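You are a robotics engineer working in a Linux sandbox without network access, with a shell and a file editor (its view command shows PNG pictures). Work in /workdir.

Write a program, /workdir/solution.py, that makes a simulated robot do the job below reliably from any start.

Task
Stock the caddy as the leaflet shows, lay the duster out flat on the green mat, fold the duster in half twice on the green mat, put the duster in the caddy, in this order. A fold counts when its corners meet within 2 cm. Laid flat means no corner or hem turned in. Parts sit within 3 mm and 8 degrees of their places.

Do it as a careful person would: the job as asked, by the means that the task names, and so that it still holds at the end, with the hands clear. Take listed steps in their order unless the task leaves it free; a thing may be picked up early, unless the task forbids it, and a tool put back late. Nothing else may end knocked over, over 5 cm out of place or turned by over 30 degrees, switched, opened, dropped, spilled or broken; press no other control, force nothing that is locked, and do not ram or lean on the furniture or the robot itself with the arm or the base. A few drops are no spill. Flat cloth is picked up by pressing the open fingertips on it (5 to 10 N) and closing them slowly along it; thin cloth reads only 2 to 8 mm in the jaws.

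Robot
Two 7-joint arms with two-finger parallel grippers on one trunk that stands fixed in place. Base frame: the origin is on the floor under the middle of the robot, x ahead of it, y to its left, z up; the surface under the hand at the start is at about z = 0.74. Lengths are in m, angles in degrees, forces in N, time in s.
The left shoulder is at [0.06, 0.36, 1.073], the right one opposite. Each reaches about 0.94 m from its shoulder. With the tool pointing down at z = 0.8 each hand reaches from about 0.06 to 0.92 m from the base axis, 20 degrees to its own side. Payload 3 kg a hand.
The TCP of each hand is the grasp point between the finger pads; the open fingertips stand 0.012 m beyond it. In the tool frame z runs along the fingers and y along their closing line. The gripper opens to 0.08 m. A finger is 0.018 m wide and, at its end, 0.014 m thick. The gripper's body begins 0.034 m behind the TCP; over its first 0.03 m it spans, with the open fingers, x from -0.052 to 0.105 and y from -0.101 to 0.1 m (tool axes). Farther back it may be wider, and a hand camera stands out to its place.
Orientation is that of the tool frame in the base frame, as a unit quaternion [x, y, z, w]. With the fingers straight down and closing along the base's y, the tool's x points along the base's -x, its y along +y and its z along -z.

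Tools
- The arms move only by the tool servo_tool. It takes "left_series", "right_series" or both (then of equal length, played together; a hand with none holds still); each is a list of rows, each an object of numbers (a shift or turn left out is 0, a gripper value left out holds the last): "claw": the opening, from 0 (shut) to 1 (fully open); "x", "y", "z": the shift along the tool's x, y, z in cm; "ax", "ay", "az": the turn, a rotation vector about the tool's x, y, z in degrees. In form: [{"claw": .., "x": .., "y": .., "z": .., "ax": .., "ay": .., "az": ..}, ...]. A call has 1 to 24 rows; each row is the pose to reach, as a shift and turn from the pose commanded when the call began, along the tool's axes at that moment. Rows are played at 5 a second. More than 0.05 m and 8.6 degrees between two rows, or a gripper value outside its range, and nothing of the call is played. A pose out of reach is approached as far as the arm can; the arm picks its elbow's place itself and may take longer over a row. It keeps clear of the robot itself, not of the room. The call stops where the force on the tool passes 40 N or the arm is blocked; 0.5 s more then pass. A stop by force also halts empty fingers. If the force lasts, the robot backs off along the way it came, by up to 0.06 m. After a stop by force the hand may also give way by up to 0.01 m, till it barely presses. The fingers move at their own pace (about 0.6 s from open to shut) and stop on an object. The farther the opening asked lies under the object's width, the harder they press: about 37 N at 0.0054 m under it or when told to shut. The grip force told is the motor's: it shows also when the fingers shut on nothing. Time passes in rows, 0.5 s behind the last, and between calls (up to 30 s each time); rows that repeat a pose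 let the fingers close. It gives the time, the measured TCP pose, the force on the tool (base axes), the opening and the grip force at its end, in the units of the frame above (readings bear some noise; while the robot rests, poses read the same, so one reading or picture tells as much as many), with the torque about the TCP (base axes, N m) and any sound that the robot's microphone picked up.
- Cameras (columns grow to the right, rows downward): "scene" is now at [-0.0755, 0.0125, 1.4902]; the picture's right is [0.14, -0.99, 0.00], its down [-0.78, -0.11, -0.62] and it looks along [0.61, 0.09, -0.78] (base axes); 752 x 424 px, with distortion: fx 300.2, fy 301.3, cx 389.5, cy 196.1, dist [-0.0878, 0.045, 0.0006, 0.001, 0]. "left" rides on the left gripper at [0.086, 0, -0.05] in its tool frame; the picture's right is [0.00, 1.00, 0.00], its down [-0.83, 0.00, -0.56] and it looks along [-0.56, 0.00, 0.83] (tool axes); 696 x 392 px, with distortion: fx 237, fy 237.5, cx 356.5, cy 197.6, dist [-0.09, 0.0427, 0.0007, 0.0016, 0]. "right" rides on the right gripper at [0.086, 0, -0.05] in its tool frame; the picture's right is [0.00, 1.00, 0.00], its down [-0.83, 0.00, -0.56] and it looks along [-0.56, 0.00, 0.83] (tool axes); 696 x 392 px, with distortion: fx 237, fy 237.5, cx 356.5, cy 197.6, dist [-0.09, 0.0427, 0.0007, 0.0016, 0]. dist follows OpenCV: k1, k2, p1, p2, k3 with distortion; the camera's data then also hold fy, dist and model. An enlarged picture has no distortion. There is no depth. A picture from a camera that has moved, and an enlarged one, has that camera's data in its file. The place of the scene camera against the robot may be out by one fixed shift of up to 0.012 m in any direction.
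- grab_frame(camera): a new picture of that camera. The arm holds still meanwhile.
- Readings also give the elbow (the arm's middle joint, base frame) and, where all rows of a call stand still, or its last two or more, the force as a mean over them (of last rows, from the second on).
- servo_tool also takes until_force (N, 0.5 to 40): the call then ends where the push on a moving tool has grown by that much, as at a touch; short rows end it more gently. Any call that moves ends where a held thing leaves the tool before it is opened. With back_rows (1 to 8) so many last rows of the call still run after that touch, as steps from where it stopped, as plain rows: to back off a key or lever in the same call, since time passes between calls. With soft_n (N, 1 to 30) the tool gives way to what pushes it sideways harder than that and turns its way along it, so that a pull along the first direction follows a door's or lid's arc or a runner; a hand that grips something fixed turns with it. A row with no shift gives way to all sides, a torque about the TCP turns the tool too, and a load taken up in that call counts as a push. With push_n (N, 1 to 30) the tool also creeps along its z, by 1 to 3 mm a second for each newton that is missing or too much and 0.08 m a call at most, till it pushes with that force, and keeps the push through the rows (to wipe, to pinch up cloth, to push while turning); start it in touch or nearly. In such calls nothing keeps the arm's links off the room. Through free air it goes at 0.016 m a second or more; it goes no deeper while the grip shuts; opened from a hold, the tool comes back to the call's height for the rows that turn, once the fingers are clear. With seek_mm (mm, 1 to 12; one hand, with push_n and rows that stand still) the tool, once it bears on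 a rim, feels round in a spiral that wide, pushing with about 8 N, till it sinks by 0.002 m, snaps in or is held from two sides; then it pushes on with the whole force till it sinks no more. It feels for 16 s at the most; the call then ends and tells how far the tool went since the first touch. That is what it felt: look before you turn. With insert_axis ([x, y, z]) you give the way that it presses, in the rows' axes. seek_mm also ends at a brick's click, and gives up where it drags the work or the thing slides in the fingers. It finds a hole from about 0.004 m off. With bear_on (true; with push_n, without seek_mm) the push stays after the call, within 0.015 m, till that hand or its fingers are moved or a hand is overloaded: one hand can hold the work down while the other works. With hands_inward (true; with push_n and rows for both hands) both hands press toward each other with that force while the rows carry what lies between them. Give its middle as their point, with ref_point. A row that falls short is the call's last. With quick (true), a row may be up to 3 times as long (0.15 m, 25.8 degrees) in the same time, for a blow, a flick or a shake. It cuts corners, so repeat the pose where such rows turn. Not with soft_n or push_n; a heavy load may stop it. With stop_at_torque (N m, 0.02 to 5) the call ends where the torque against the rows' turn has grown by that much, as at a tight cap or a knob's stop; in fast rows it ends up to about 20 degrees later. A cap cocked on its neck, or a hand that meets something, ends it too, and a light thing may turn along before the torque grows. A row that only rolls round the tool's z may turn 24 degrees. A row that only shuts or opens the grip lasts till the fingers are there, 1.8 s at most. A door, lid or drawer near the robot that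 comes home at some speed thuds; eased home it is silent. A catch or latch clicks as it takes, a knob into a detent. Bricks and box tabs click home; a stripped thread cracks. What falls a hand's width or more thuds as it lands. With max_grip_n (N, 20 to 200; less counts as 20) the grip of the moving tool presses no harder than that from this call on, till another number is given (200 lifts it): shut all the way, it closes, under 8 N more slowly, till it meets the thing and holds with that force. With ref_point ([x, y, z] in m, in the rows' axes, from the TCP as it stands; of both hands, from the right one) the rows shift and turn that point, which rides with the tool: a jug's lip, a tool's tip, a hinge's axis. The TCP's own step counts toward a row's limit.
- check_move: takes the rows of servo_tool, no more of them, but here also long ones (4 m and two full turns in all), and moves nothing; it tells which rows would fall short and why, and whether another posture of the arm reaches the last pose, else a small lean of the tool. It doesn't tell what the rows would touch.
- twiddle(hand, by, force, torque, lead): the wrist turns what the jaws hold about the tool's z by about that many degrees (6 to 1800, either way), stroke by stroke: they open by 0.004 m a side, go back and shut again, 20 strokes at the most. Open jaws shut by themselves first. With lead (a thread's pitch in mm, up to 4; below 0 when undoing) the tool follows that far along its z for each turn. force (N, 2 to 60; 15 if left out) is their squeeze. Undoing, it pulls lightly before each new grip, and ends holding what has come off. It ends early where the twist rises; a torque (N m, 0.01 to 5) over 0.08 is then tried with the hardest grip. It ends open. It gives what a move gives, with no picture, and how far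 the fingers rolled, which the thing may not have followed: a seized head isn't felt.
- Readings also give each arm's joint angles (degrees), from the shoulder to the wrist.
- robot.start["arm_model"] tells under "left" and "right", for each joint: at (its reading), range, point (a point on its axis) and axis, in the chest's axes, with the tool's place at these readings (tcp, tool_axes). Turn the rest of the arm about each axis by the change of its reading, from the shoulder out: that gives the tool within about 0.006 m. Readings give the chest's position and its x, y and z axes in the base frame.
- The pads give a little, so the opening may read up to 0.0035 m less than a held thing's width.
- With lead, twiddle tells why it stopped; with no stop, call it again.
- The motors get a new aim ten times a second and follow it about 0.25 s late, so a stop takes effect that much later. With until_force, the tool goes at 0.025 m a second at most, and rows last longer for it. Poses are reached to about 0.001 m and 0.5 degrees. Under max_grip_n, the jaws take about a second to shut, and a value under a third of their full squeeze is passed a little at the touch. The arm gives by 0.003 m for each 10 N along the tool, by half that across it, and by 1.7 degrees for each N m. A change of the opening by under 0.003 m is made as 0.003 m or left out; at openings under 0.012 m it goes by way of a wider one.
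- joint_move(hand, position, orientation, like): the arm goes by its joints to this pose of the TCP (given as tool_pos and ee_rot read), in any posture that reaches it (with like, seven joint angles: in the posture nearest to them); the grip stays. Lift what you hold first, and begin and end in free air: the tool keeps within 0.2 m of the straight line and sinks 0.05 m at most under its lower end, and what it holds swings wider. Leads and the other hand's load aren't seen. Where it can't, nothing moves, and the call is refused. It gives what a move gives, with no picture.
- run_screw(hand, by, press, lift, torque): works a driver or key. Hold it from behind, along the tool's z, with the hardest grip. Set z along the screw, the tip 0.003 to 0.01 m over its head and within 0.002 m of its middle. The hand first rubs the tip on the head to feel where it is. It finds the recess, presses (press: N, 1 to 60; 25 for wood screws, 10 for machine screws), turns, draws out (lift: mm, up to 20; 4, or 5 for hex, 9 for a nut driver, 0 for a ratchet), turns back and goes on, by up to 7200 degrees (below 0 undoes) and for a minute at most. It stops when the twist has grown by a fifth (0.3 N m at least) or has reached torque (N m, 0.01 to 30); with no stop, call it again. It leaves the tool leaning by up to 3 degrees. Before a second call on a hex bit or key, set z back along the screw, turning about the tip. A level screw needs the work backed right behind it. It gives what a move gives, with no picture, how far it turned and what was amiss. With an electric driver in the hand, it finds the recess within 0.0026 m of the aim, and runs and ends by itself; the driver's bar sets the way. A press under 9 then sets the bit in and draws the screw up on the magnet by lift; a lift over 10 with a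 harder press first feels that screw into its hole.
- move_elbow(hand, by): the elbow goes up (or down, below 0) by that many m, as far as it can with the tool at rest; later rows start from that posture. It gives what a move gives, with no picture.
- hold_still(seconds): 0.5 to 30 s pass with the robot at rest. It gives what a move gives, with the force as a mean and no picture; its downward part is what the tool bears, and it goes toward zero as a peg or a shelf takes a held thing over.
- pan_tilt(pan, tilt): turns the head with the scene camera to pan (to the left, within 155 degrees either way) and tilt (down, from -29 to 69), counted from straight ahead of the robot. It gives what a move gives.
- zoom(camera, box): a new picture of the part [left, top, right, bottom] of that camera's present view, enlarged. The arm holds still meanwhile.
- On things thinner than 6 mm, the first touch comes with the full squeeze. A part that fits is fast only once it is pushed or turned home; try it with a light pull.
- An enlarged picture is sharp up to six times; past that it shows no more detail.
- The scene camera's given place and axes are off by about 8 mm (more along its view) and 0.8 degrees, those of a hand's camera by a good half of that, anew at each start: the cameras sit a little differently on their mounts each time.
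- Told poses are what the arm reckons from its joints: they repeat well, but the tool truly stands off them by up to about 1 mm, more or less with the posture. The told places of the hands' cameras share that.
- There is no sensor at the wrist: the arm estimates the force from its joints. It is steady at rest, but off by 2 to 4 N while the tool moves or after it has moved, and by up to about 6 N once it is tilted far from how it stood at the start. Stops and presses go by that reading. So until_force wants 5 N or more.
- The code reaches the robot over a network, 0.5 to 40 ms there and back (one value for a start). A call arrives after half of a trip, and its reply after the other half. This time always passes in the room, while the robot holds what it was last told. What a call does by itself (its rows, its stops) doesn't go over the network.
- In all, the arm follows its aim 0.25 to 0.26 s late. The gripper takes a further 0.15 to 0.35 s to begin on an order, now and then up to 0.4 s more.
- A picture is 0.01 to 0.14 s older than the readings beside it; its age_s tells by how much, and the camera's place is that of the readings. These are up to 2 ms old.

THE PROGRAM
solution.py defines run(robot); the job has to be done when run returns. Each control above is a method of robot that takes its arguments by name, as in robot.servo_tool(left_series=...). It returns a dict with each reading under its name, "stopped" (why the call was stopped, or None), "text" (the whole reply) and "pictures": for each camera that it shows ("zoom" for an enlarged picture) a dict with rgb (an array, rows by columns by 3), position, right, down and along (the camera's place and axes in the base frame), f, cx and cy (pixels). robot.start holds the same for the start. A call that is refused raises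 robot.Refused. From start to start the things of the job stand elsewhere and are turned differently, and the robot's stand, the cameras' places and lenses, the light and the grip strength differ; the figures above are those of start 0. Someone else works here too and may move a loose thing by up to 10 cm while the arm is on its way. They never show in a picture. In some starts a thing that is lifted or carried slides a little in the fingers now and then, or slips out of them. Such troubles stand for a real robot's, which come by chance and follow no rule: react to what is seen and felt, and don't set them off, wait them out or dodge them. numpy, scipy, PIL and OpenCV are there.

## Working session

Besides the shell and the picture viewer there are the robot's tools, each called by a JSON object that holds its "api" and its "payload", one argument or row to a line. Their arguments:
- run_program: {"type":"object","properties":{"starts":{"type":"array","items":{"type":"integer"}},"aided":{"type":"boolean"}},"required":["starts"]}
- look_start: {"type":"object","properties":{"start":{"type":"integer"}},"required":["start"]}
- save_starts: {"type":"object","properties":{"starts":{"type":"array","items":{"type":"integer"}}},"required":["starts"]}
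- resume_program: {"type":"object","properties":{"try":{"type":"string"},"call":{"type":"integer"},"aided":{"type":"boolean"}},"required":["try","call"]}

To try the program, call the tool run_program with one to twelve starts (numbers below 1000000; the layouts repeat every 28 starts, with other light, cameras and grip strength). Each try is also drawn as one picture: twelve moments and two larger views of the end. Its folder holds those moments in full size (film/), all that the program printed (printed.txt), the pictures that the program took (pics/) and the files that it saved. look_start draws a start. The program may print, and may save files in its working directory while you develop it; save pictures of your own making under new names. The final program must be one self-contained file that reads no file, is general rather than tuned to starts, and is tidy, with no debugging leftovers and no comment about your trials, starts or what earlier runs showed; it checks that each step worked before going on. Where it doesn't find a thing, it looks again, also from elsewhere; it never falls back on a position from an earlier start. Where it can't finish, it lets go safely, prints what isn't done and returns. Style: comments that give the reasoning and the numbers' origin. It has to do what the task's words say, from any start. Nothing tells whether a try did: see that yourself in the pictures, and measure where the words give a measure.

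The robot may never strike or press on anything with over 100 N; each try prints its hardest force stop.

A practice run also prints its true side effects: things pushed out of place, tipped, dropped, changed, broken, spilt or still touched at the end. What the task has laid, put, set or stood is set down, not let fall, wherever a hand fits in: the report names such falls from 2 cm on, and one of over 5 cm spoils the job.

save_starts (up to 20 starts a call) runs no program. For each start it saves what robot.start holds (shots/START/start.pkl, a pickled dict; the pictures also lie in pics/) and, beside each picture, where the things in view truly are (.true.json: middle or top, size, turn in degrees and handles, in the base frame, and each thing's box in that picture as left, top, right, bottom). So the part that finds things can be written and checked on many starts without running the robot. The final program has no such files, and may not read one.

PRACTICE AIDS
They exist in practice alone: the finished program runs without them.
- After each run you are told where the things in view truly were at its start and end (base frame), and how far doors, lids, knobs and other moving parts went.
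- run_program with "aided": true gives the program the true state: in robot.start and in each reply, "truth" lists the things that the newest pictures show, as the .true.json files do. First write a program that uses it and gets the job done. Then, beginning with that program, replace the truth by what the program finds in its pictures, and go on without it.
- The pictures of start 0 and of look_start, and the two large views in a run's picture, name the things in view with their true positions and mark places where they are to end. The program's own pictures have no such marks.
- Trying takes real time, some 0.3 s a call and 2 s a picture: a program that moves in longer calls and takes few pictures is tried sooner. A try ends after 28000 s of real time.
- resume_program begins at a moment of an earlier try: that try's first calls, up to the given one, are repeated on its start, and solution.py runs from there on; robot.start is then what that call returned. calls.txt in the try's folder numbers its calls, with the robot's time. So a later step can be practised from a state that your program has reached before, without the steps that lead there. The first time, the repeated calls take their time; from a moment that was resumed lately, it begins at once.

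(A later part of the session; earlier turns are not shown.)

```bash
cd /workdir && cat src/00_head.py src/10_geometry.py src/20_camera.py src/30_arm.py
```

```text
"""Stock the guitar care caddy, then lay out, fold and stow the duster.

Everything is worked out in the table's frame: its origin lies on the table top under the middle
of the green mat, x points away from the robot, y towards the caddy and z up. Lengths are in m and
angles in degrees, except that joint angles are in radians.
"""
import itertools
import math
from collections import namedtuple

import cv2
import numpy as np
from scipy import ndimage
from scipy.optimize import least_squares
from scipy.spatial.transform import Rotation, Slerp

HANDS = ("left", "right")
UP = np.array([0.0, 0.0, 1.0])

# From the robot's description.
TABLE_HEIGHT = 0.74
FULL_OPENING = 0.08
TIP = 0.012                                   # the fingertips stand this far beyond the TCP
CAMERA = np.array([0.086, 0.0, -0.05])        # a hand's camera in the tool frame
ROW_SHIFT, ROW_TURN, ROWS = 0.045, 7.8, 24    # a little under the limits of servo_tool

# Sizes of the things of the job, measured in close pictures and by touch.
MAT_HALF = np.array([0.16, 0.17])
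MAT_TOP = 0.002
TABLE = np.array([[-0.18, -0.185], [0.47, 0.515]])   # its near right corner and its far left one
RIM = 0.03                                    # height of the caddy
FELT = 0.006                                  # height of the caddy's floor
CADDY_HALF = np.array([0.128, 0.105])
SIDE = 0.25                                   # the duster is a square


class Unfinished(Exception):
    """A step of the job can't be done."""


# Colours relative to the grey of the table under the same light.
WHITE, BLACK, GRAPHITE = (1.2, 1.15, 1.1), (0.27, 0.26, 0.26), (0.42, 0.42, 0.43)
YELLOW, BRASS, RED, BLUE = (1.1, 0.85, 0.28), (0.8, 0.63, 0.3), (0.8, 0.3, 0.27), (0.33, 0.5, 0.8)
BLACK_TOP, WHITE_TOP = (BLACK, (0.48, 0.48, 0.48)), (WHITE, (1.6, 1.55, 1.5))
RED_TOP, BLUE_TOP = (RED, (1.3, 0.68, 0.64)), (BLUE, (0.6, 0.85, 1.25))
BORE = (0.19, 0.11, 0.03), (0.2, 0.17, 0.11), (0.6, 0.6, 0.6)

# The parts in the leaflet's order, which fills the row of holes from left to right. `hole` is the
# place along that row, `grip` the TCP's height over the part's foot, `top` the colours of its upper
# end, and `sections` its body and cap as (from height, to height, half width, colour).
Part = namedtuple("Part", "name hole grip square top sections")
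PARTS = [
    Part("guitar polish bottle", 0.0820, 0.063, False, BLACK_TOP, [(0, 0.063, 0.016, WHITE), (0.0713, 0.090, 0.0098, BLACK)]),
    Part("fret oil bottle", 0.0408, 0.052, False, BLACK_TOP, [(0, 0.052, 0.013, YELLOW), (0.0584, 0.074, 0.008, BLACK)]),
    Part("string wax stick", 0.0064, 0.058, False, RED_TOP, [(0, 0.068, 0.009, RED)]),
    Part("soundhole humidifier", -0.0253, 0.060, True, BLUE_TOP, [(0, 0.074, 0.0105, BLUE)]),
    Part("brass slide", -0.0600, 0.052, False, BORE, [(0, 0.060, 0.012, BRASS)]),
    Part("graphite tube", -0.0917, 0.056, False, WHITE_TOP, [(0, 0.038, 0.0075, GRAPHITE), (0.0426, 0.054, 0.0047, WHITE)]),
]
HOLE_ROW = 0.100                              # from the caddy's middle towards its far end
PLAY = 0.001                                  # a hole is this much wider than its part, each side


def girth(part):
    """Half the part's width."""
    return part.sections[0][2]


def stature(part):
    return part.sections[-1][1]

# ---------------------------------------------------------------------------------- geometry

def unit(v):
    return np.asarray(v, float) / np.linalg.norm(v)


def length(v):
    return float(np.linalg.norm(v))


def at(xy, z):
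    return np.array([xy[0], xy[1], z], float)


def way(degrees):
    return np.array([math.cos(math.radians(degrees)), math.sin(math.radians(degrees))])


def heading(v):
    return math.degrees(math.atan2(v[1], v[0]))


def leftward(v):
    return np.array([-v[1], v[0]])


def wrap(degrees, period=360):
    return (degrees + period / 2) % period - period / 2


def spin(degrees, axis=UP):
    return Rotation.from_rotvec(np.radians(degrees) * unit(axis)).as_matrix()


def angle_between(a, b):
    return math.degrees(Rotation.from_matrix(a.T @ b).magnitude())


def downward(side, lean=0.0):
    """Tool axes with the fingers down and the camera towards the heading `side`.

    `lean` tips the fingers towards the camera's side. It turns about the closing line, so both
    fingers stay level and can still grip an upright thing or press on the mat together."""
    return spin(side) @ spin(-lean, [0, 1, 0]) @ np.diag([1.0, -1.0, -1.0])


class Solid:
    """A box, or a cylinder along its third axis, that the arms keep clear of."""

    def __init__(self, centre, half, axes=np.eye(3), rod=False):
        self.centre, self.half, self.axes, self.rod = np.array(centre), np.array(half), axes, rod

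    def distance(self, points):
        local = np.abs((points - self.centre) @ self.axes)
        if self.rod:
            local[..., 0] = local[..., 1] = np.hypot(local[..., 0], local[..., 1])
        out = local - self.half
        if self.rod:
            out = out[..., 1:]
        return np.linalg.norm(np.maximum(out, 0), axis=-1) + np.minimum(out.max(-1), 0)


def block(x, y, top):
    """The box that stands on the table between these x and these y."""
    return Solid([np.mean(x), np.mean(y), top / 2], [np.ptp(x) / 2, np.ptp(y) / 2, top / 2])


# ----------------------------------------------------------------------------------- cameras

class View:
    """A picture with its camera's place and axes (right, down, along) and the table's grey in it."""

    def __init__(self, camera, picture, position, axes, grey, opening):
        self.camera, self.picture, self.position, self.axes, self.grey = camera, picture, position, axes, grey
        self.rgb = np.asarray(picture["rgb"], np.float32)
        self.focal = np.array([picture["f"], picture.get("fy", picture["f"])])
        self.middle = np.array([picture["cx"], picture["cy"]])
        self.dist = picture.get("dist", [0.0] * 5)
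        self.shades = np.log(cv2.GaussianBlur(self.rgb, (0, 0), 0.6) / np.float32(grey) + 0.08)
        self.likenesses = {}
        self.opening = opening

    def pixels(self, points):
        """Where the points show in the picture, and whether they do."""
        local = (np.asarray(points) - self.position) @ self.axes
        depth = np.maximum(local[..., 2], 1e-3)
        x, y = local[..., 0] / depth, local[..., 1] / depth
        k1, k2, p1, p2 = self.dist[:4]
        r2 = x * x + y * y
        k = 1 + k1 * r2 + k2 * r2 * r2
        uv = np.stack([x * k + 2 * p1 * x * y + p2 * (r2 + 2 * x * x),
                       y * k + p1 * (r2 + 2 * y * y) + 2 * p2 * x * y], -1) * self.focal + self.middle
        seen = (local[..., 2] > 0.02) & (uv >= 0).all(-1) & (uv <= np.array(self.rgb.shape[1::-1]) - 1).all(-1)
        if self.camera in HANDS:
            # The fingers, 0.105 from the camera, begin 17 degrees below its axis, and the body at 37.
            seen &= y < np.where(np.abs(x) < self.opening / 2 / 0.105, math.tan(math.radians(36)), math.tan(math.radians(15.5)))
        return uv, seen

    def colours(self, points, image=None):
        """The colours at these points (or the values of another image of the same size)."""
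        image = self.rgb if image is None else image
        uv, seen = self.pixels(points)
        layers = image.reshape(image.shape[:2] + (-1,))
        values = np.stack([ndimage.map_coordinates(layers[..., i], [uv[..., 1], uv[..., 0]], order=1, mode="nearest")
                           for i in range(layers.shape[2])], -1)
        return (values if image.ndim == 3 else values[..., 0]), seen

    def likeness(self, colour):
        """From 0 to 1 for each pixel. Shade changes brightness far more than hue, so hue counts more."""
        if colour not in self.likenesses:
            off = self.shades - np.log(np.float32(colour) + 0.08)
            light = off.mean(-1)
            hue = np.linalg.norm(off - light[..., None], axis=-1)
            coloured = np.ptp(colour) > 0.2 * max(colour)
            self.likenesses[colour] = 1 / (1 + (light / (0.55 if coloured else 0.35)) ** 4 + (hue / (0.22 if coloured else 0.1)) ** 4)
        return self.likenesses[colour]


def level_grid(centre, half, z, step):
    """Points on a level plane; rows run along x and columns along y."""
    half = np.broadcast_to(half, 2)
    x, y = (centre[i] + np.arange(-round(half[i] / step), round(half[i] / step) + 1) * step for i in (0, 1))
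    return np.stack(np.broadcast_arrays(x[:, None], y[None, :], z), -1).astype(float)


def blobs(mask):
    """The connected parts of a mask, largest first."""
    labels, count = ndimage.label(mask)
    order = np.argsort(-np.bincount(labels.ravel(), minlength=count + 1)[1:])
    return (labels == i + 1 for i in order)


def edge_offsets(view, points, normals, reach, signal, contrast, run=0.003):
    """How far along its normal from each point `signal` of the colour falls; NaN where it doesn't.

    The profile is averaged over `run` either way along the edge, against the grain of the picture."""
    steps = np.linspace(-reach, reach, 41)
    along = np.cross(normals, UP)[:, None, None] * np.linspace(-run, run, 5)[None, None, :, None]
    rgb, seen = view.colours(points[:, None, None] + normals[:, None, None] * steps[None, :, None, None] + along)
    profiles = signal(rgb).mean(2)
    offsets = np.full(len(points), np.nan)
    for i, profile in enumerate(profiles):
        inside, outside = np.median(profile[:7]), np.median(profile[-7:])
        level = profile - (inside + outside) / 2
        falls = np.flatnonzero((level[:-1] > 0) & (level[1:] <= 0))
        if seen[i].all() and inside - outside > contrast and len(falls) == 1:
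            j = falls[0]
            offsets[i] = steps[j] + (steps[1] - steps[0]) * level[j] / (level[j] - level[j + 1])
    return offsets


def greenness(rgb):
    """High on the mat, and about nil on all that borders on it: grey table, wood, floor, duster."""
    return np.maximum(0, 2 * rgb[..., 1] - rgb[..., 0] - np.maximum(rgb[..., 0], rgb[..., 2]))


def soften(misses):
    """Residuals whose squares grow ever more slowly beyond 1, so that stray points count little."""
    return np.sign(misses) * np.sqrt(np.log1p(misses ** 2))


# -------------------------------------------------------------------------------------- arms

def hand_points(opening):
    """Points on the outside of the gripper in the tool frame, close enough to meet a thin tube.

    The body is 0.064 thick; only its plug and the camera stand out to the told limits."""
    body = itertools.product(np.linspace(-0.032, 0.032, 6), np.linspace(-0.101, 0.101, 17), [-0.034])
    shoulders = itertools.product([-0.032, 0.032], np.linspace(-0.101, 0.101, 5), [-0.1])
    plug = itertools.product([-0.052], [-0.03, 0.0, 0.03], [-0.045, -0.1])
    camera = itertools.product([0.05, 0.065, 0.08, 0.093, 0.105], [-0.024, -0.008, 0.008, 0.024], [-0.034])
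    profile = [(0, TIP), (0.007, TIP), (0.014, TIP), (0.014, -0.004), (0.021, -0.015), (0.028, -0.025)]
    fingers = [(x, s * (opening / 2 + y), z) for x in (-0.009, 0, 0.009) for s in (-1, 1) for y, z in profile]
    return np.array([*body, *shoulders, *plug, *camera, (0.112, 0, -0.07), *fingers])


class Arm:
    """Kinematics of one arm from robot.start["arm_model"], for many postures at once."""

    # Balls that fill the hand and the wrist: x, y, z in the tool frame, and the radius.
    HAND_BALLS = np.array([[0, 0, -0.012, 0.026], [0.086, 0, -0.055, 0.028], [-0.035, 0, -0.075, 0.02]]
                          + [[0, y, -0.066, 0.036] for y in (-0.07, -0.035, 0, 0.035, 0.07)]
                          + [[0, 0, -0.13, 0.05], [0, 0, -0.185, 0.055], [0, 0, -0.24, 0.055]])
    RADII = np.r_[HAND_BALLS[:, 3], 0.075, 0.07, 0.065, 0.065, 0.08, 0.07, 0.07, 0.08]

    def __init__(self, model, origin, axes):
        self.zero = np.radians(model["at"])
        self.low, self.high = np.radians(model["range"]).T
        self.points = np.array(model["point"]) @ axes.T + origin
        self.axes = np.array([unit(axes @ a) for a in model["axis"]])
        self.tcp = axes @ model["tcp"] + origin
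        self.tool = Rotation.from_matrix(axes @ np.transpose(model["tool_axes"])).as_matrix()
        self.shoulder = self.points[0]

    def forward(self, q):
        """TCP, tool axes, and the point and axis of each joint."""
        turn, shift = np.tile(np.eye(3), (len(q), 1, 1)), np.zeros((len(q), 3))
        points, axes = np.zeros((2, len(q), 7, 3))
        for i in range(7):
            points[:, i], axes[:, i] = turn @ self.points[i] + shift, turn @ self.axes[i]
            cross, by = np.cross(np.eye(3), self.axes[i]), (q[:, i] - self.zero[i])[:, None, None]
            turn = turn @ (np.eye(3) + np.sin(by) * cross + (1 - np.cos(by)) * (cross @ cross))
            shift = points[:, i] - turn @ self.points[i]
        return turn @ self.tcp + shift, turn @ self.tool, points, axes

    def guess(self, p, R):
        """The elbow-up posture, swung towards p and rolled towards R."""
        q = np.tile(np.radians([0.0, 15, 0, 125, 0, 40, 0]), (len(p), 1))
        tcp, tool, _, axes = (a[0] for a in self.forward(q[:1]))
        out = p - self.shoulder
        swing = wrap(np.degrees(np.arctan2(out[:, 1], out[:, 0])) - heading(tcp - self.shoulder))
        roll = np.degrees(np.arctan2(R[:, 1, 1], R[:, 0, 1])) - heading(tool[:, 1]) - swing
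        middle = np.degrees(self.low[6] + self.high[6]) / 2
        q[:, 0] = np.radians(swing * np.sign(axes[0, 2]))
        q[:, 6] = np.radians(middle + wrap(roll * np.sign(axes[6, 2]) - middle))
        return q

    def solve(self, p, R, q, steps=12):
        """Postures near q that bring the tool to p and R, and by how much they miss.

        Damped least squares; the spare freedom keeps the elbow upright, as the robot does."""
        for _ in range(steps):
            q = np.clip(q, self.low, self.high)
            tcp, tool, points, axes = self.forward(q)
            miss = np.c_[p - tcp, 0.3 * Rotation.from_matrix(R @ tool.transpose(0, 2, 1)).as_rotvec()]
            J = np.concatenate([np.cross(axes, tcp[:, None] - points), 0.3 * axes], 2).transpose(0, 2, 1)
            wish = -0.3 * q * [0, 0, 1, 0, 0, 0, 0]
            step = np.linalg.solve(J @ J.transpose(0, 2, 1) + 3e-4 * np.eye(6), miss[..., None] - J @ wish[..., None])
            step = (J.transpose(0, 2, 1) @ step)[..., 0] + wish
            q = q + step / np.maximum(1, np.abs(step).max(1) / 0.4)[:, None]
        return np.clip(q, self.low, self.high), np.linalg.norm(miss, axis=1)

    def strain(self, q):
        """0 in the free range; 1 for each joint at its limit or for an elbow all but straight."""
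        low = np.where(np.arange(7) == 3, np.radians(30), self.low)
        room = np.degrees(np.minimum(q - low, self.high - q)) / [15, 15, 15, 9, 15, 15, 20]
        return (np.maximum(0, 1 - room) ** 2).sum(-1)

    def balls(self, q):
        """Centres of the balls that fill the arm, from the fingers up to the shoulder."""
        tcp, tool, points, _ = self.forward(q)
        shoulder, upper, elbow, wrist = points[:, 0], points[:, 2], points[:, 3], points[:, 5]
        links = [wrist + (elbow - wrist) * f for f in (0, 0.25, 0.5, 0.75, 1)]
        links += [shoulder + (upper - shoulder) * f for f in (0.8, 0.4, 0)]
        return np.concatenate([tcp[:, None] + self.HAND_BALLS[:, :3] @ tool.transpose(0, 2, 1), np.stack(links, 1)], 1)


def arms_apart(balls, others):
    """The gap between two arms for each pair of postures."""
    gaps = np.linalg.norm(balls[:, :, None] - others[:, None], axis=-1) - Arm.RADII[:, None] - Arm.RADII
    return gaps.min((1, 2))


def other(hand):
    return HANDS[hand == "left"]


class Rig:
    """The robot as seen from the table: readings, pictures, planning and moves."""

    def __init__(self, robot):
        self.robot, self.last = robot, robot.start
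        self.mounts = {hand: np.zeros(6) for hand in HANDS}   # each camera's shift and turn off its told place
        self.greys = {camera: np.full(3, 140.0) for camera in HANDS + ("scene",)}
        self.loads = {hand: np.zeros((0, 3)) for hand in HANDS}   # points of what a hand holds, in its frame
        self.solids = {}
        self.set_frame(np.array([0, 0, TABLE_HEIGHT]), np.eye(3))

    def set_frame(self, origin, axes):
        self.origin, self.axes = origin, axes
        start = self.robot.start
        chest = axes.T @ (start["chest position"] - origin), axes.T @ np.transpose(start["chest axes"])
        self.arms = {hand: Arm(start["arm_model"][hand], *chest) for hand in HANDS}

    def shift_frame(self, shift, turn):
        self.set_frame(self.origin + self.axes @ shift, self.axes @ spin(turn))

    def call(self, name, **arguments):
        try:
            reply = getattr(self.robot, name)(**arguments)
        except self.robot.Refused as refusal:
            return {"stopped": "refused: %s" % refusal}
        if "left_tool_pos" in reply:
            self.last = reply
        return reply

    # Readings and pictures.

    def pose(self, hand):
        return (self.axes.T @ (self.last[hand + "_tool_pos"] - self.origin),
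                self.axes.T @ Rotation.from_quat(self.last[hand + "_ee_rot"]).as_matrix())

    def joints(self, hand):
        return np.radians(self.last[hand + "_joint angles"])[None]

    def opening(self, hand):
        return self.last[hand + "_width"]

    def force(self, hand):
        return self.axes.T @ self.last[hand + "_ft_force"]

    def view(self, camera, picture):
        position = self.axes.T @ (picture["position"] - self.origin)
        axes = self.axes.T @ np.stack([picture[k] for k in ("right", "down", "along")], 1)
        if camera in HANDS:
            mount = self.mounts[camera]
            position, axes = position + axes @ mount[:3], axes @ Rotation.from_rotvec(mount[3:]).as_matrix()
        return View(camera, picture, position, axes, self.greys[camera], self.opening(camera) if camera in HANDS else 0)

    def look(self, camera):
        return self.view(camera, self.call("grab_frame", camera=camera)["pictures"][camera])

    def zoom(self, view, points):
        """An enlargement of the part of `view` that holds these points."""
        uv = view.pixels(np.reshape(points, (-1, 3)))[0]
        size = np.array(view.rgb.shape[1::-1])
        low = np.clip(uv.min(0), 0, size - 20)
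        box = np.r_[low, np.clip(uv.max(0), low + 20, size)]
        return self.view(view.camera, self.call("zoom", camera=view.camera, box=box.tolist())["pictures"]["zoom"])

    # Planning.

    def clearance(self, hand, q, opening, ignore=()):
        """For each posture, the smallest gap between this arm and the things in the room."""
        arm = self.arms[hand]
        tcp, tool = arm.forward(q)[:2]
        points = tcp[:, None] + np.r_[hand_points(opening), self.loads[hand]] @ tool.transpose(0, 2, 1)
        balls = arm.balls(q)[:, 8:-3]
        gap = np.full(len(q), 0.1)
        for name, solid in self.solids.items():
            if name not in ignore:
                gap = np.minimum(gap, (solid.distance(balls) - arm.RADII[8:-3]).min(1))
                near = solid.distance(tcp) < 0.2
                gap[near] = np.minimum(gap[near], solid.distance(points[near]).min(1))
        return gap

    def weigh(self, hand, paths, opening=FULL_OPENING, ignore=(), start=None):
        """Cost and postures of each path (a list of poses); a cost over 10 rules a path out.

        The cost rises as joints near their limits and as gaps shrink below 25 mm."""
        arm = self.arms[hand]
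        P, R = (np.array([[pose[i] for pose in path] for path in paths]) for i in (0, 1))
        q = arm.guess(P[:, 0], R[:, 0]) if start is None else np.repeat(start, len(P), 0)
        postures, cost = [], np.zeros(len(P))
        for k in range(P.shape[1]):
            q, miss = arm.solve(P[:, k], R[:, k], q, 12 if k else 25)
            tight = np.maximum(0, 1 - self.clearance(hand, q, opening, ignore) / 0.025)
            cost = np.maximum(cost, 6.5 * arm.strain(q) + 3000 * np.maximum(0, miss - 0.001) + 10 * tight ** 2)
            postures.append(q)
        return cost, np.stack(postures, 1)

    def effort(self, hand, q):
        """A small cost for how far the joints have to go to these postures."""
        return 0.2 * np.abs(q - self.joints(hand)).max(-1)

    # Moves.

    def play(self, tracks, **options):
        """Send rows of (position, axes, opening or None) for one hand or both; None unless stopped."""
        for first in range(0, max(map(len, tracks.values())), ROWS):
            series = {}
            for hand, track in tracks.items():
                p0, R0 = self.pose(hand)
                if length(track[first][0] - p0) > 0.049 or angle_between(track[first][1], R0) > 8.4:
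                    return "the %s arm has fallen short" % hand
                series[hand + "_series"] = rows = []
                for p, R, opening in track[first:first + ROWS]:
                    step = np.r_[100 * R0.T @ (p - p0), Rotation.from_matrix(R0.T @ R).as_rotvec(degrees=True)]
                    rows.append(dict(zip(("x", "y", "z", "ax", "ay", "az"), step.tolist())))
                    if opening is not None:
                        rows[-1]["claw"] = float(np.clip(opening / FULL_OPENING, 0, 1))
            stopped = self.call("servo_tool", **series, **options)["stopped"]
            if stopped:
                return stopped
        return None

    def glide(self, paths, speed=0.2, opening=None, ease=2, rest=0, **options):
        """Go through the poses of each hand's path in step, gathering speed over `ease` rows."""
        paths = {hand: [self.pose(hand)] + list(path) for hand, path in paths.items()}
        spans = np.max([[max(length(b[0] - a[0]) / min(speed / 5, ROW_SHIFT), angle_between(a[1], b[1]) / ROW_TURN, 1e-3)
                         for a, b in zip(path, path[1:])] for path in paths.values()], 0)
        marks = np.r_[0, np.cumsum(spans)]
        count = math.ceil(marks[-1]) + 2 * (ease - 1)
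        pace = np.minimum(ease, np.minimum(np.arange(1, count + 1), np.arange(count, 0, -1)))
        times = np.minimum(np.cumsum(pace) / pace.sum(), 1) * marks[-1]
        times = np.r_[times, [marks[-1]] * rest]
        tracks = {}
        for hand, path in paths.items():
            positions = np.stack([np.interp(times, marks, [p[i] for p, _ in path]) for i in range(3)], 1)
            axes = Slerp(marks, Rotation.from_matrix([R for _, R in path]))(times).as_matrix()
            tracks[hand] = [(p, R, opening) for p, R in zip(positions, axes)]
        return self.play(tracks, **options)

    def route(self, hand, goal, posture, floor=0.0, opening=FULL_OPENING):
        """Poses that lead to the goal over everything in the way, and their smallest gap.

        The hand rises, crosses as the joints would (which keeps the wrist's roll in range and the
        hand off its own shoulder) and comes down. The lowest crossing with room to spare is taken;
        if there is none, as along the wall, the hand is drawn in towards its shoulder on the way."""
        arm, (p, R), best = self.arms[hand], self.pose(hand), None
        others = self.arms[other(hand)].balls(self.joints(other(hand)))
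        for pull, height in itertools.product((0, 0.08, 0.16), floor + np.array([0, 0.03, 0.06, 0.1, 0.14, 0.19, 0.24, 0.3, 0.36])):
            ends = np.array([at(p, max(p[2], height)), at(goal[0], max(goal[0][2], height))])
            q = arm.solve(ends, np.array([R, goal[1]]), np.r_[self.joints(hand), posture[None]])[0]
            share = np.linspace(0, 1, 13)[:, None]
            q = q[0] + (q[1] - q[0]) * share
            tcp, tool = arm.forward(q)[:2]
            tcp += pull * np.minimum(1, 4 * np.minimum(share, 1 - share)) * unit(arm.shoulder - ends.mean(0))
            tcp[:, 2] = ends[0, 2] + (ends[1, 2] - ends[0, 2]) * share[:, 0]
            q, miss = arm.solve(tcp, tool, q, 6)
            gaps = np.minimum(self.clearance(hand, q, opening), arms_apart(arm.balls(q), others))
            gap = (gaps - 3 * miss).min()
            if best is None or gap > best[1] + 0.003:
                best = list(zip(tcp, tool)) + [goal], gap
            if gap > 0.025:
                break
        return best

    def travel(self, hand, goal, posture=None, floor=0.0, opening=None, speed=0.22):
        """Bring the tool to the goal through free air; the other arm makes way if it has to."""
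        if posture is None:
            posture = self.weigh(hand, [[goal]])[1][0, 0]
        for attempt in range(3):
            span = max(self.opening(hand), opening or 0)
            path, gap = self.route(hand, goal, posture, floor, span)
            if (gap < 0.015 or attempt) and not self.parked(other(hand)) and not len(self.loads[other(hand)]):
                self.park(other(hand))
                path = self.route(hand, goal, posture, floor, span)[0]
            if "left the tool" in (self.glide({hand: path}, speed, opening) or ""):
                return False
            if self.reached(hand, goal):
                return True
        return False

    def reached(self, hand, goal, within=0.005):
        p, R = self.pose(hand)
        return length(p - goal[0]) < within and angle_between(R, goal[1]) < 3

    def parking(self, hand):
        """A pose out to the arm's own side, higher than the leaflets, the tallest things about, and
        far enough out for the upper arm to lean forward: upright, the shoulder's joints may swap roles."""
        swing = heading(self.axes[0]) + (60 if hand == "left" else -60)
        return at(self.arms[hand].shoulder[:2] + 0.62 * way(swing), 0.32), downward(swing + 180)

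    def parked(self, hand):
        return length(self.pose(hand)[0] - self.parking(hand)[0]) < 0.03

    def park(self, hand):
        goal = self.parking(hand)
        for attempt in range(3):
            if self.parked(hand):
                break
            if attempt:
                # The robot stalls an arm that is too near the other one, till the hands part.
                (p, R), (q, S) = self.pose(hand), self.pose(other(hand))
                away = at(0.04 * unit((p - q)[:2]), 0.02)
                self.glide({hand: [(p + away, R)], other(hand): [(q + away * [-1, -1, 1], S)]}, 0.1)
            posture = self.weigh(hand, [[goal]])[1][0, 0]
            self.glide({hand: self.route(hand, goal, posture, opening=self.opening(hand))[0]}, 0.22)
            self.straighten(hand, 0.6)

    def straighten(self, hand, within):
        """Set the elbow upright again, as the plans have it, if it has wandered and there is room."""
        q = self.joints(hand)
        upright = self.weigh(hand, [[self.pose(hand)]])[1][0]
        between = q + (upright - q) * np.linspace(0, 1, 9)[:, None]
        if np.abs(upright - q).max() > within and self.clearance(hand, between, self.opening(hand)).min() > 0.04:
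            self.call("joint_move", hand=hand, position=self.last[hand + "_tool_pos"], orientation=self.last[hand + "_ee_rot"],
                      like=np.degrees(upright[0]).tolist())

    def set_opening(self, hands, opening, rows=4):
        """The fingers begin up to 0.75 s late, so the pose is repeated till they are there."""
        rows = [{"claw": float(opening / FULL_OPENING)}] * rows
        return self.call("servo_tool", **{hand + "_series": rows for hand in hands})["stopped"]


def vantage(target, distance, side, lean):
    """The tool's pose from which its camera has the target in the middle of its free field.

    That field runs from the picture's top (-6 degrees off the tool's z) to the fingers (50)."""
    R = downward(side, lean)
    sight = R @ [-math.sin(math.radians(22)), 0, math.cos(math.radians(22))]
    return np.asarray(target) - distance * sight - R @ CAMERA, R


def look_from(rig, hands, target, distance, sides=range(0, 360, 15), leans=(22, 10, 0), opening=None):
    """Look at the target from the first of the leans that comes easily to one of these hands."""
    options = []
    for hand in hands:
        poses = [vantage(target, distance, side, lean) for lean in leans for side in sides]
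        cost, q = rig.weigh(hand, [[pose] for pose in poses])
        cost += rig.effort(hand, q[:, 0]) + 0.8 * np.repeat(np.arange(len(leans)), len(sides))
        i = np.argmin(cost)
        options.append((cost[i], hand, poses[i], q[i, 0]))
    _, hand, pose, posture = min(options, key=lambda option: option[0])
    rig.park(other(hand))
    rig.travel(hand, pose, posture, opening=opening)
    return rig.look(hand)
```

```bash
cd /workdir && cat src/40_table.py src/45_caddy.py src/60_outline.py
```

```text
# --------------------------------------------------------------------------------- the table

def mat_in(view):
    """Middle and heading of the mat in a picture of the room, or None."""
    step = 0.004
    grid = level_grid([0.5, 0], [0.55, 0.9], MAT_TOP, step)
    rgb, seen = view.colours(grid)
    green = ndimage.binary_opening(seen & (greenness(rgb) > 0.1 * rgb.sum(-1)), iterations=2)
    for blob in itertools.islice(blobs(green), 3):
        corners = cv2.boxPoints(cv2.minAreaRect(grid[blob][:, :2].astype(np.float32))).astype(float)
        sides = corners[1] - corners[0], corners[2] - corners[1]
        if all(0.28 < length(side) < 0.38 for side in sides) and blob.sum() * step ** 2 > 0.06:
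            # Of the mat's four headings, the table's x is the one that points away from the robot.
            middle = corners.mean(0)
            return middle, heading(middle) + wrap(heading(sides[0]) - heading(middle), 90)
    return None


def find_table(rig):
    """Set the table's frame roughly, from the head's camera."""
    found = mat_in(rig.view("scene", rig.robot.start["pictures"]["scene"]))
    for pan in (0, 30, -30, 60, -60):
        if found:
            break
        for hand in HANDS:
            rig.park(hand)
        rig.call("pan_tilt", pan=pan, tilt=52)
        found = mat_in(rig.look("scene"))
    if not found:
        raise Unfinished("the green mat is nowhere to be seen")
    rig.shift_frame(at(found[0], 0), found[1])
    keep_out(rig)


def keep_out(rig):
    """Behind the table stands the wall, and the benches to either side carry other people's work
    and leaflets; on the right it is an amplifier, low at its near corner. Until the caddy's half of
    the table has been looked at, it counts as full up to the height of the tallest part."""
    rig.solids.update({"wall": block([0.47, 0.6], [-1.5, 1.5], 1.5),
                       "chassis": block([0.106, 0.47], [-1.5, -0.225], 0.05),
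                       "valves": block([0.09, 0.47], [-1.5, -0.29], 0.16),
                       "transformer": block([0.18, 0.47], [-1.5, -0.23], 0.13),
                       "right leaflet": block([0.29, 0.47], [-1.5, -0.2], 0.275),
                       "left bench": block([-0.2, 0.47], [0.56, 1.5], 0.05),
                       "left leaflet": block([0.25, 0.47], [0.56, 1.5], 0.275),
                       "leaflet": block([0.185, 0.47], [0.05, 0.53], 0.275),
                       "unseen": block([-0.2, 0.47], [0.18, 0.56], 0.1)})


def mat_edges(view, reach):
    """Points of the mat's outline that show in the view, each with its side's outward normal."""
    normals = np.repeat([[1.0, 0, 0], [0, 1, 0], [-1, 0, 0], [0, -1, 0]], 20, 0)
    along = np.cross(UP, normals) * np.tile(np.linspace(-0.92, 0.92, 20), 4)[:, None]
    points = (normals + along) * at(MAT_HALF, 0) + MAT_TOP * UP
    offsets = edge_offsets(view, points, normals, reach, greenness, 20)
    found = np.isfinite(offsets)
    return (points + normals * offsets[:, None])[found], normals[found]


def fit_mount(views, mount, reach, move_mat):
    """The camera's shift and turn, and the mat's, that best line up the mat's edges in all views."""
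    sights = []
    for view in views:
        points, normals = mat_edges(view, reach)
        sights.append((view, (points - view.position) @ view.axes, normals))
    # Expected errors: the camera's as told; the mat's as left by the head's camera.
    spread = np.r_[[0.005] * 3, [0.01] * 3, [0.02, 0.02, 2.0] if move_mat else [3e-4, 3e-4, 0.05]]

    def misses(x):
        out = []
        for view, rays, normals in sights:
            origin = view.position + view.axes @ x[:3] - at(x[6:8], 0)
            rays = rays @ (view.axes @ Rotation.from_rotvec(x[3:6]).as_matrix()).T
            points = (origin + rays * ((MAT_TOP - origin[2]) / rays[:, 2:])) @ spin(x[8])
            out.append((points * normals).sum(1) - np.abs(normals[:, :2]) @ MAT_HALF)
        return np.concatenate(out)

    x = least_squares(lambda x: np.r_[soften(misses(x) / (reach / 6)), (x + np.r_[mount, 0, 0, 0]) / spread],
                      np.zeros(9), x_scale=spread).x
    return x, np.abs(misses(x))


def calibrate(rig, hand, move_mat):
    """Find how a hand's camera really sits, from views of the mat with the wrist rolled widely.

    The told place is out by some 5 mm, which is more than the play of the parts in their holes."""
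    for far in (0.36, 0.32, 0.40):
        # Far views tell the camera's turn; near ones, of one corner from both sides, tell its shift.
        tours = [[vantage([0, -0.06, 0], far, side - roll, 0), vantage(corner, 0.18, side - roll, 0), vantage([0, 0, 0], far, side, 15),
                  vantage(corner, 0.18, side + roll, 0), vantage([0, 0.12, 0], far, side + roll, 0)]
                 for side in range(0, 360, 20) for roll in (-75, 75) for corner in ([-0.13, -0.14, 0], [0.13, 0.14, 0], [-0.13, 0.14, 0])]
        cost, q = rig.weigh(hand, tours)
        best = np.argmin(cost + rig.effort(hand, q[:, 0]))
        views = []
        for pose, posture in zip(tours[best], q[best]):
            rig.travel(hand, pose, posture, opening=FULL_OPENING)
            views.append(rig.look(hand))
        for reach in (0.04, 0.015, 0.006, 0.005):
            x, misses = fit_mount(views, rig.mounts[hand], reach, move_mat)
            rig.mounts[hand] = rig.mounts[hand] + x[:6]
            if move_mat:
                rig.shift_frame(at(x[6:8], 0), x[8])
            views = [rig.view(hand, view.picture) for view in views]
        if len(misses) > 110 and np.median(misses) < 0.001:
            # The table is lighter than the mat by these factors, whatever the camera's colour cast.
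            rgb, seen = views[2].colours(level_grid([0, 0], MAT_HALF, MAT_TOP, 0.01))
            rig.greys[hand] = np.median(rgb[seen & (greenness(rgb) > 20)], 0) * [1.75, 1.27, 1.56]
            return [rig.view(hand, view.picture) for view in views]
    raise Unfinished("the %s camera can't be lined up with the mat" % hand)


# ------------------------------------------------------------------------ caddy and leaflet

class Caddy:
    """Where the caddy stands. Its own x runs from the tray to the row of holes."""

    TRAY_MIDDLE, TRAY_HALF = np.array([-0.025, 0.0]), np.array([0.097, 0.099])

    def __init__(self, middle, turn):
        self.middle, self.turn = np.array(middle, float), turn

    def place(self, local, z):
        local = np.asarray(local)
        xy = self.middle + local @ spin(self.turn)[:2, :2].T
        return np.concatenate([xy, np.full(local.shape[:-1] + (1,), z)], -1)

    def hole(self, part):
        return self.place([HOLE_ROW, part.hole], RIM)

    def solids(self):
        """The rack with the holes, and the tray's three other walls."""
        pieces = {"rack": ([HOLE_ROW, 0], [0.028, CADDY_HALF[1]]), "near wall": ([0.003 - CADDY_HALF[0], 0], [0.003, CADDY_HALF[1]]),
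                  "left wall": ([0, CADDY_HALF[1] - 0.003], [CADDY_HALF[0], 0.003]),
                  "right wall": ([0, 0.003 - CADDY_HALF[1]], [CADDY_HALF[0], 0.003])}
        return {name: Solid(self.place(middle, RIM / 2), at(half, RIM / 2), spin(self.turn)) for name, (middle, half) in pieces.items()}

    def local(self, points):
        return (np.asarray(points)[..., :2] - self.middle) @ spin(self.turn)[:2, :2]

    def in_tray(self, points, margin=0.0):
        return (np.abs(self.local(points) - self.TRAY_MIDDLE) < self.TRAY_HALF - margin).all(-1)

    def walls(self, points, margin=0.0):
        """Which of the places are on the wood round the tray."""
        return (np.abs(self.local(points)) < CADDY_HALF + margin).all(-1) & ~self.in_tray(points, margin)

    def floor(self, points):
        """The height at which a thing would rest at each of these places."""
        on_mat = (np.abs(np.asarray(points)[..., :2]) < MAT_HALF).all(-1)
        return np.select([self.in_tray(points), self.walls(points), on_mat], [FELT, RIM, MAT_TOP], 0.0)

    @classmethod
    def pattern(cls, local):
        """1 where the top of the caddy is wood, 0 in the tray, in the holes and around it."""
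        wood = (np.abs(local) < CADDY_HALF).all(-1) & ~(np.abs(local - cls.TRAY_MIDDLE) < cls.TRAY_HALF).all(-1)
        for part in PARTS:
            wood &= np.linalg.norm(local - [HOLE_ROW, part.hole], axis=-1) > girth(part) + PLAY
        return wood.astype(np.float32)


def woodness(rgb):
    """High on the caddy's lit top; low in its holes, on felt, table and mat."""
    return np.clip(rgb[..., 0] - np.maximum(rgb[..., 2], 0.8 * rgb[..., 1]), 0, 45)


def caddy_in(views):
    """The caddy's rough place, by matching the pattern of its top; None if it isn't in view."""
    step = 0.003
    grid = level_grid([0.03, 0.25], [0.33, 0.42], RIM, step)
    total, count = np.zeros((2,) + grid.shape[:2], np.float32)
    for view in views:
        rgb, seen = view.colours(grid)
        total += np.minimum(woodness(rgb) / 20, 1) * seen
        count += seen
    image = total / np.maximum(count, 1)
    local = level_grid([0, 0], 0.15, 0, step)[..., :2]
    best = 0.45, None
    for turn in np.arange(-40, 41, 2.0):
        pattern = Caddy.pattern(local @ spin(turn)[:2, :2])
        match = cv2.matchTemplate(image, pattern, cv2.TM_CCOEFF) / (pattern.var() * pattern.size)
        i, j = np.unravel_index(np.argmax(match), match.shape)
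        if match[i, j] > best[0]:
            best = match[i, j], Caddy(grid[i + len(local) // 2, j + len(local) // 2, :2], turn)
    return best[1]


def refine_caddy(caddy, view, empty, hidden=None):
    """The caddy's exact place from the rims of its empty holes and the edges of the rack round
    them; None if these aren't where `caddy` has them. `hidden` tells which points are covered."""
    local, outward = [], []
    for part in empty:
        half = girth(part) + PLAY
        for angle in np.arange(0, 360, 15.0):
            out, edge = way(angle), way(angle) * half
            if part.square:
                out = way(90 * round(angle / 90))
                edge = out * half + leftward(out) * wrap(angle, 90) / 60 * half
            local.append([HOLE_ROW, part.hole] + edge)
            outward.append(-out)
    for s in np.linspace(-1, 1, 15):
        local += [[CADDY_HALF[0], 0.095 * s], [0.072, 0.085 * s], [0.1 + 0.02 * s, -CADDY_HALF[1]]]
        outward += [[1, 0], [-1, 0], [0, -1]]
    local, outward = np.array(local), np.array(outward, float)
    for reach in (0.005, 0.003, 0.002):
        points, normals = caddy.place(local, RIM), np.c_[outward, np.zeros(len(local))] @ spin(caddy.turn).T
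        offsets = edge_offsets(view, points, normals, reach, woodness, 10, run=0.0008)
        free = view.pixels(points)[1] & (True if hidden is None else ~hidden(points))
        found = np.isfinite(offsets) & free
        if found.sum() < max(20, 0.3 * free.sum()):
            return None
        arms = points[found, :2] - caddy.middle
        slopes = np.c_[normals[found, :2], np.radians(arms[:, 0] * normals[found, 1] - arms[:, 1] * normals[found, 0])]
        fit = least_squares(lambda x: np.r_[soften((slopes @ x - offsets[found]) / (reach / 6)), x / [0.005, 0.005, 1]],
                            np.zeros(3), x_scale=[0.001, 0.001, 0.3])
        caddy = Caddy(caddy.middle + fit.x[:2], caddy.turn + fit.x[2])
    return caddy if np.median(np.abs(slopes @ fit.x - offsets[found])) < 0.0005 else None


def locate_caddy(rig, hand, views, empty):
    """Find the caddy in these views (or new ones), and measure it from close above its holes."""
    for target, distance in (([0.02, 0.33, 0], 0.38), ([0.02, 0.2, 0], 0.42), ([0.05, 0.36, 0], 0.42)):
        caddy = caddy_in(views) if views else None
        if caddy:
            view = look_from(rig, [hand], caddy.place([HOLE_ROW, 0], RIM), 0.24)
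            caddy = refine_caddy(caddy, view, empty)
        if caddy:
            return caddy
        views = [look_from(rig, [hand], target, distance)]
    raise Unfinished("the caddy can't be found")


def leaflet_in(views):
    """The leaflet's board as a solid, from the line where its white foot meets the table.

    The board is 0.42 wide and 0.265 high, and leans back by 20 degrees. None if no such line shows."""
    def whiteness(points):
        total, count = np.zeros((2,) + points.shape[:-1])
        for view in views:
            rgb, seen = view.colours(points)
            total += np.clip(rgb.min(-1) / view.grey.min() - 1, 0, 0.25) * seen
            count += seen
        return total / np.maximum(count, 1)

    slope = np.array([math.tan(math.radians(20)), 0, 1])
    x, turn, y = np.meshgrid(np.arange(0.15, 0.38, 0.002), np.arange(-12, 13.0), np.linspace(-0.16, 0.16, 25), indexing="ij")
    foot = np.stack([x - y * np.tan(np.radians(turn)), 0.29 + y, 0 * x], -1)
    step = (whiteness(foot + 0.006 * slope + [0.001, 0, 0]) - whiteness(foot - [0.004, 0, 0])).mean(-1)
    i, j = np.unravel_index(np.argmax(step), step.shape)
    if step[i, j] < 0.06:
        return None
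    axes = spin(turn[i, j, 0]) @ spin(20, [0, 1, 0])
    return Solid([x[i, j, 0], 0.29, 0] + axes @ [0.03, 0, 0.142], [0.03, 0.24, 0.145], axes)


# ------------------------------------------------------------------------ seeing the duster

def on_table(points, margin=0.0):
    xy = np.asarray(points)[..., :2]
    return ((xy > TABLE[0] + margin) & (xy < TABLE[1] - margin)).all(-1)


def orange(view, points, caddy):
    """Which of the points show the duster's colour, and which show at all.

    The limit lies halfway between the duster and the mat or table. Wood is nearer to it in hue, so
    the test is stricter on the caddy's walls and on the benches."""
    shades, seen = view.colours(points, view.shades)
    red, green, blue = np.moveaxis(shades, -1, 0)
    wood = ~on_table(points) | caddy.walls(points, 0.012)
    return seen & (red - green > np.where(wood, 0.47, 0.22)) & (green - blue > np.where(wood, 0.3, 0.08)), seen


# A pointed place of the outline, the way from it into the cloth, and the chance that it is a corner.
Tip = namedtuple("Tip", "point inward chance")


class Shape:
    """The duster as seen from above: its outline, counter-clockwise and with a point every
    millimetre, and the tightest box round it."""

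    def __init__(self, outline, whole, view):
        ring = outline if cv2.contourArea(outline.astype(np.float32), True) > 0 else outline[::-1]
        ring = ndimage.gaussian_filter1d(ring, 0.8, axis=0, mode="wrap")
        marks = np.cumsum(np.linalg.norm(ring - np.roll(ring, 1, 0), axis=1))
        self.outline = np.stack([np.interp(np.arange(0, marks[-1], 0.001), marks, ring[:, i], period=marks[-1]) for i in (0, 1)], 1)
        self.whole, self.view = whole, view
        points = self.outline.astype(np.float32) * 1000
        moments = cv2.moments(points)
        self.area = moments["m00"] / 1e6
        self.middle = np.array([moments["m10"], moments["m01"]]) / moments["m00"] / 1000
        box = cv2.boxPoints(cv2.minAreaRect(points)).astype(float) / 1000
        self.box = np.array(sorted(box, key=lambda corner: heading(corner - box.mean(0))))
        self.corners = self.frame()
        self.sides = sides(self.corners)
        self.lengths = np.linalg.norm(self.sides, axis=1)
        self.shortfalls = np.array([length(corner - self.nearest(corner)) for corner in self.corners])

    def nearest(self, point):
        return self.outline[np.argmin(np.linalg.norm(self.outline - point, axis=1))]

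    def point(self, index):
        return self.outline[index % len(self.outline)]

    def bends(self, reach):
        """By how much the outline turns left at each point, over `reach` mm either way."""
        a, b = self.outline - np.roll(self.outline, reach, 0), np.roll(self.outline, -reach, 0) - self.outline
        return np.degrees(np.arctan2(a[:, 0] * b[:, 1] - a[:, 1] * b[:, 0], (a * b).sum(1)))

    def signs(self, index, held):
        """What speaks for a corner of the duster at this point of the outline."""
        point = self.point(index)
        trailing = lately_held = 0.0
        if held is not None:
            chord = held[-1] - held[0]
            share = np.clip((self.outline - held[0]) @ chord / (chord @ chord + 1e-9), 0, 1)
            depths = np.linalg.norm(self.outline - held[0] - share[:, None] * chord, axis=1)
            trailing = math.exp((depths[index] - depths.max()) / 0.025)
            lately_held = math.exp(-np.linalg.norm(held - point, axis=1).min() / 0.04)
        far = np.clip((np.linalg.norm(self.outline - point, axis=1).max() - 0.28) / 0.05, 0, 1)
        square = math.exp(-sum(((self.bends(reach)[index] - 88) / 30) ** 2 for reach in (8, 25)) / 2)
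        return np.array([1, trailing, lately_held, far, square])

    def tips(self, held):
        bends, tips = self.bends(12), []
        for index in np.flatnonzero((bends > 35) & (bends == ndimage.maximum_filter1d(bends, 25, mode="wrap"))):
            inward = leftward(unit(self.point(index + 22) - self.point(index - 22)))
            tips.append(Tip(self.point(index), inward, 1 / (1 + math.exp(-self.signs(index, held) @ [-2.2, 3.2, 3.0, 1.5, 1.5]))))
        return tips

    def frame(self):
        """Where the straight lines along the four sides meet: the corners as they would lie if none
        of them curled."""
        normals, offsets = [], []
        for corner, side in zip(self.box, sides(self.box)):
            along, inward = (self.outline - corner) @ unit(side), (self.outline - corner) @ leftward(unit(side))
            middle = (np.abs(along / length(side) - 0.5) < 0.33) & (inward < 0.04)
            slope, start = np.polyfit(along[middle], inward[middle], 1) if middle.sum() > 20 else (0, 0)
            normals.append(leftward(unit(side)) - slope * unit(side))
            offsets.append(normals[-1] @ corner + start)
        return np.array([np.linalg.lstsq([normals[i - 1], normals[i]], [offsets[i - 1], offsets[i]], rcond=None)[0] for i in range(4)])

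    def facing(self, direction):
        """The number of the side that faces this way."""
        return int(np.argmax(self.sides @ leftward(direction) / self.lengths))


def sides(corners):
    """From each corner to the next."""
    return np.roll(corners, -1, 0) - corners


def shape_in(view, caddy, middle, half, step):
    """The largest orange patch within `half` of this place, if it is large enough to be the duster."""
    grid = level_grid(middle, half, MAT_TOP + 0.002, step)
    mask, seen = orange(view, grid, caddy)
    patch = next(blobs(ndimage.binary_opening(mask, iterations=2)), None)
    if patch is None or patch.sum() * step ** 2 < 0.004:
        return None
    patch = ndimage.binary_dilation(patch, iterations=3, mask=mask)   # gives the corners their tips back
    outline = max(cv2.findContours(patch.astype(np.uint8), cv2.RETR_EXTERNAL, cv2.CHAIN_APPROX_NONE)[0], key=len)[:, 0]
    whole = not (patch & ~ndimage.binary_erosion(seen, iterations=2)).any()
    return Shape(grid[outline[:, 1], outline[:, 0], :2], whole, view)


def find_duster(rig, caddy, expected):
    """Look straight down on the duster: where it is expected, and else all over the table."""
    places = [expected, [0.12, 0], [0.3, 0], [0, 0.3], [0, -0.15], [0.2, 0.3]]
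    for _ in range(9):
        if not places:
            break
        view = look_from(rig, HANDS, at(places.pop(0), 0), 0.42, opening=FULL_OPENING)
        shape = shape_in(view, caddy, [0.12, 0.1], [0.36, 0.5], 0.003)
        if shape and shape.whole:
            low, high = shape.outline.min(0) - 0.02, shape.outline.max(0) + 0.02
            enlarged = rig.zoom(view, [at(point + 0.02 * unit(point - shape.middle), 0) for point in shape.outline[::5]])
            return shape_in(enlarged, caddy, (low + high) / 2, (high - low) / 2, 0.001) or shape
        if shape:
            places.insert(0, shape.middle)
    raise Unfinished("the duster can't be found")
```

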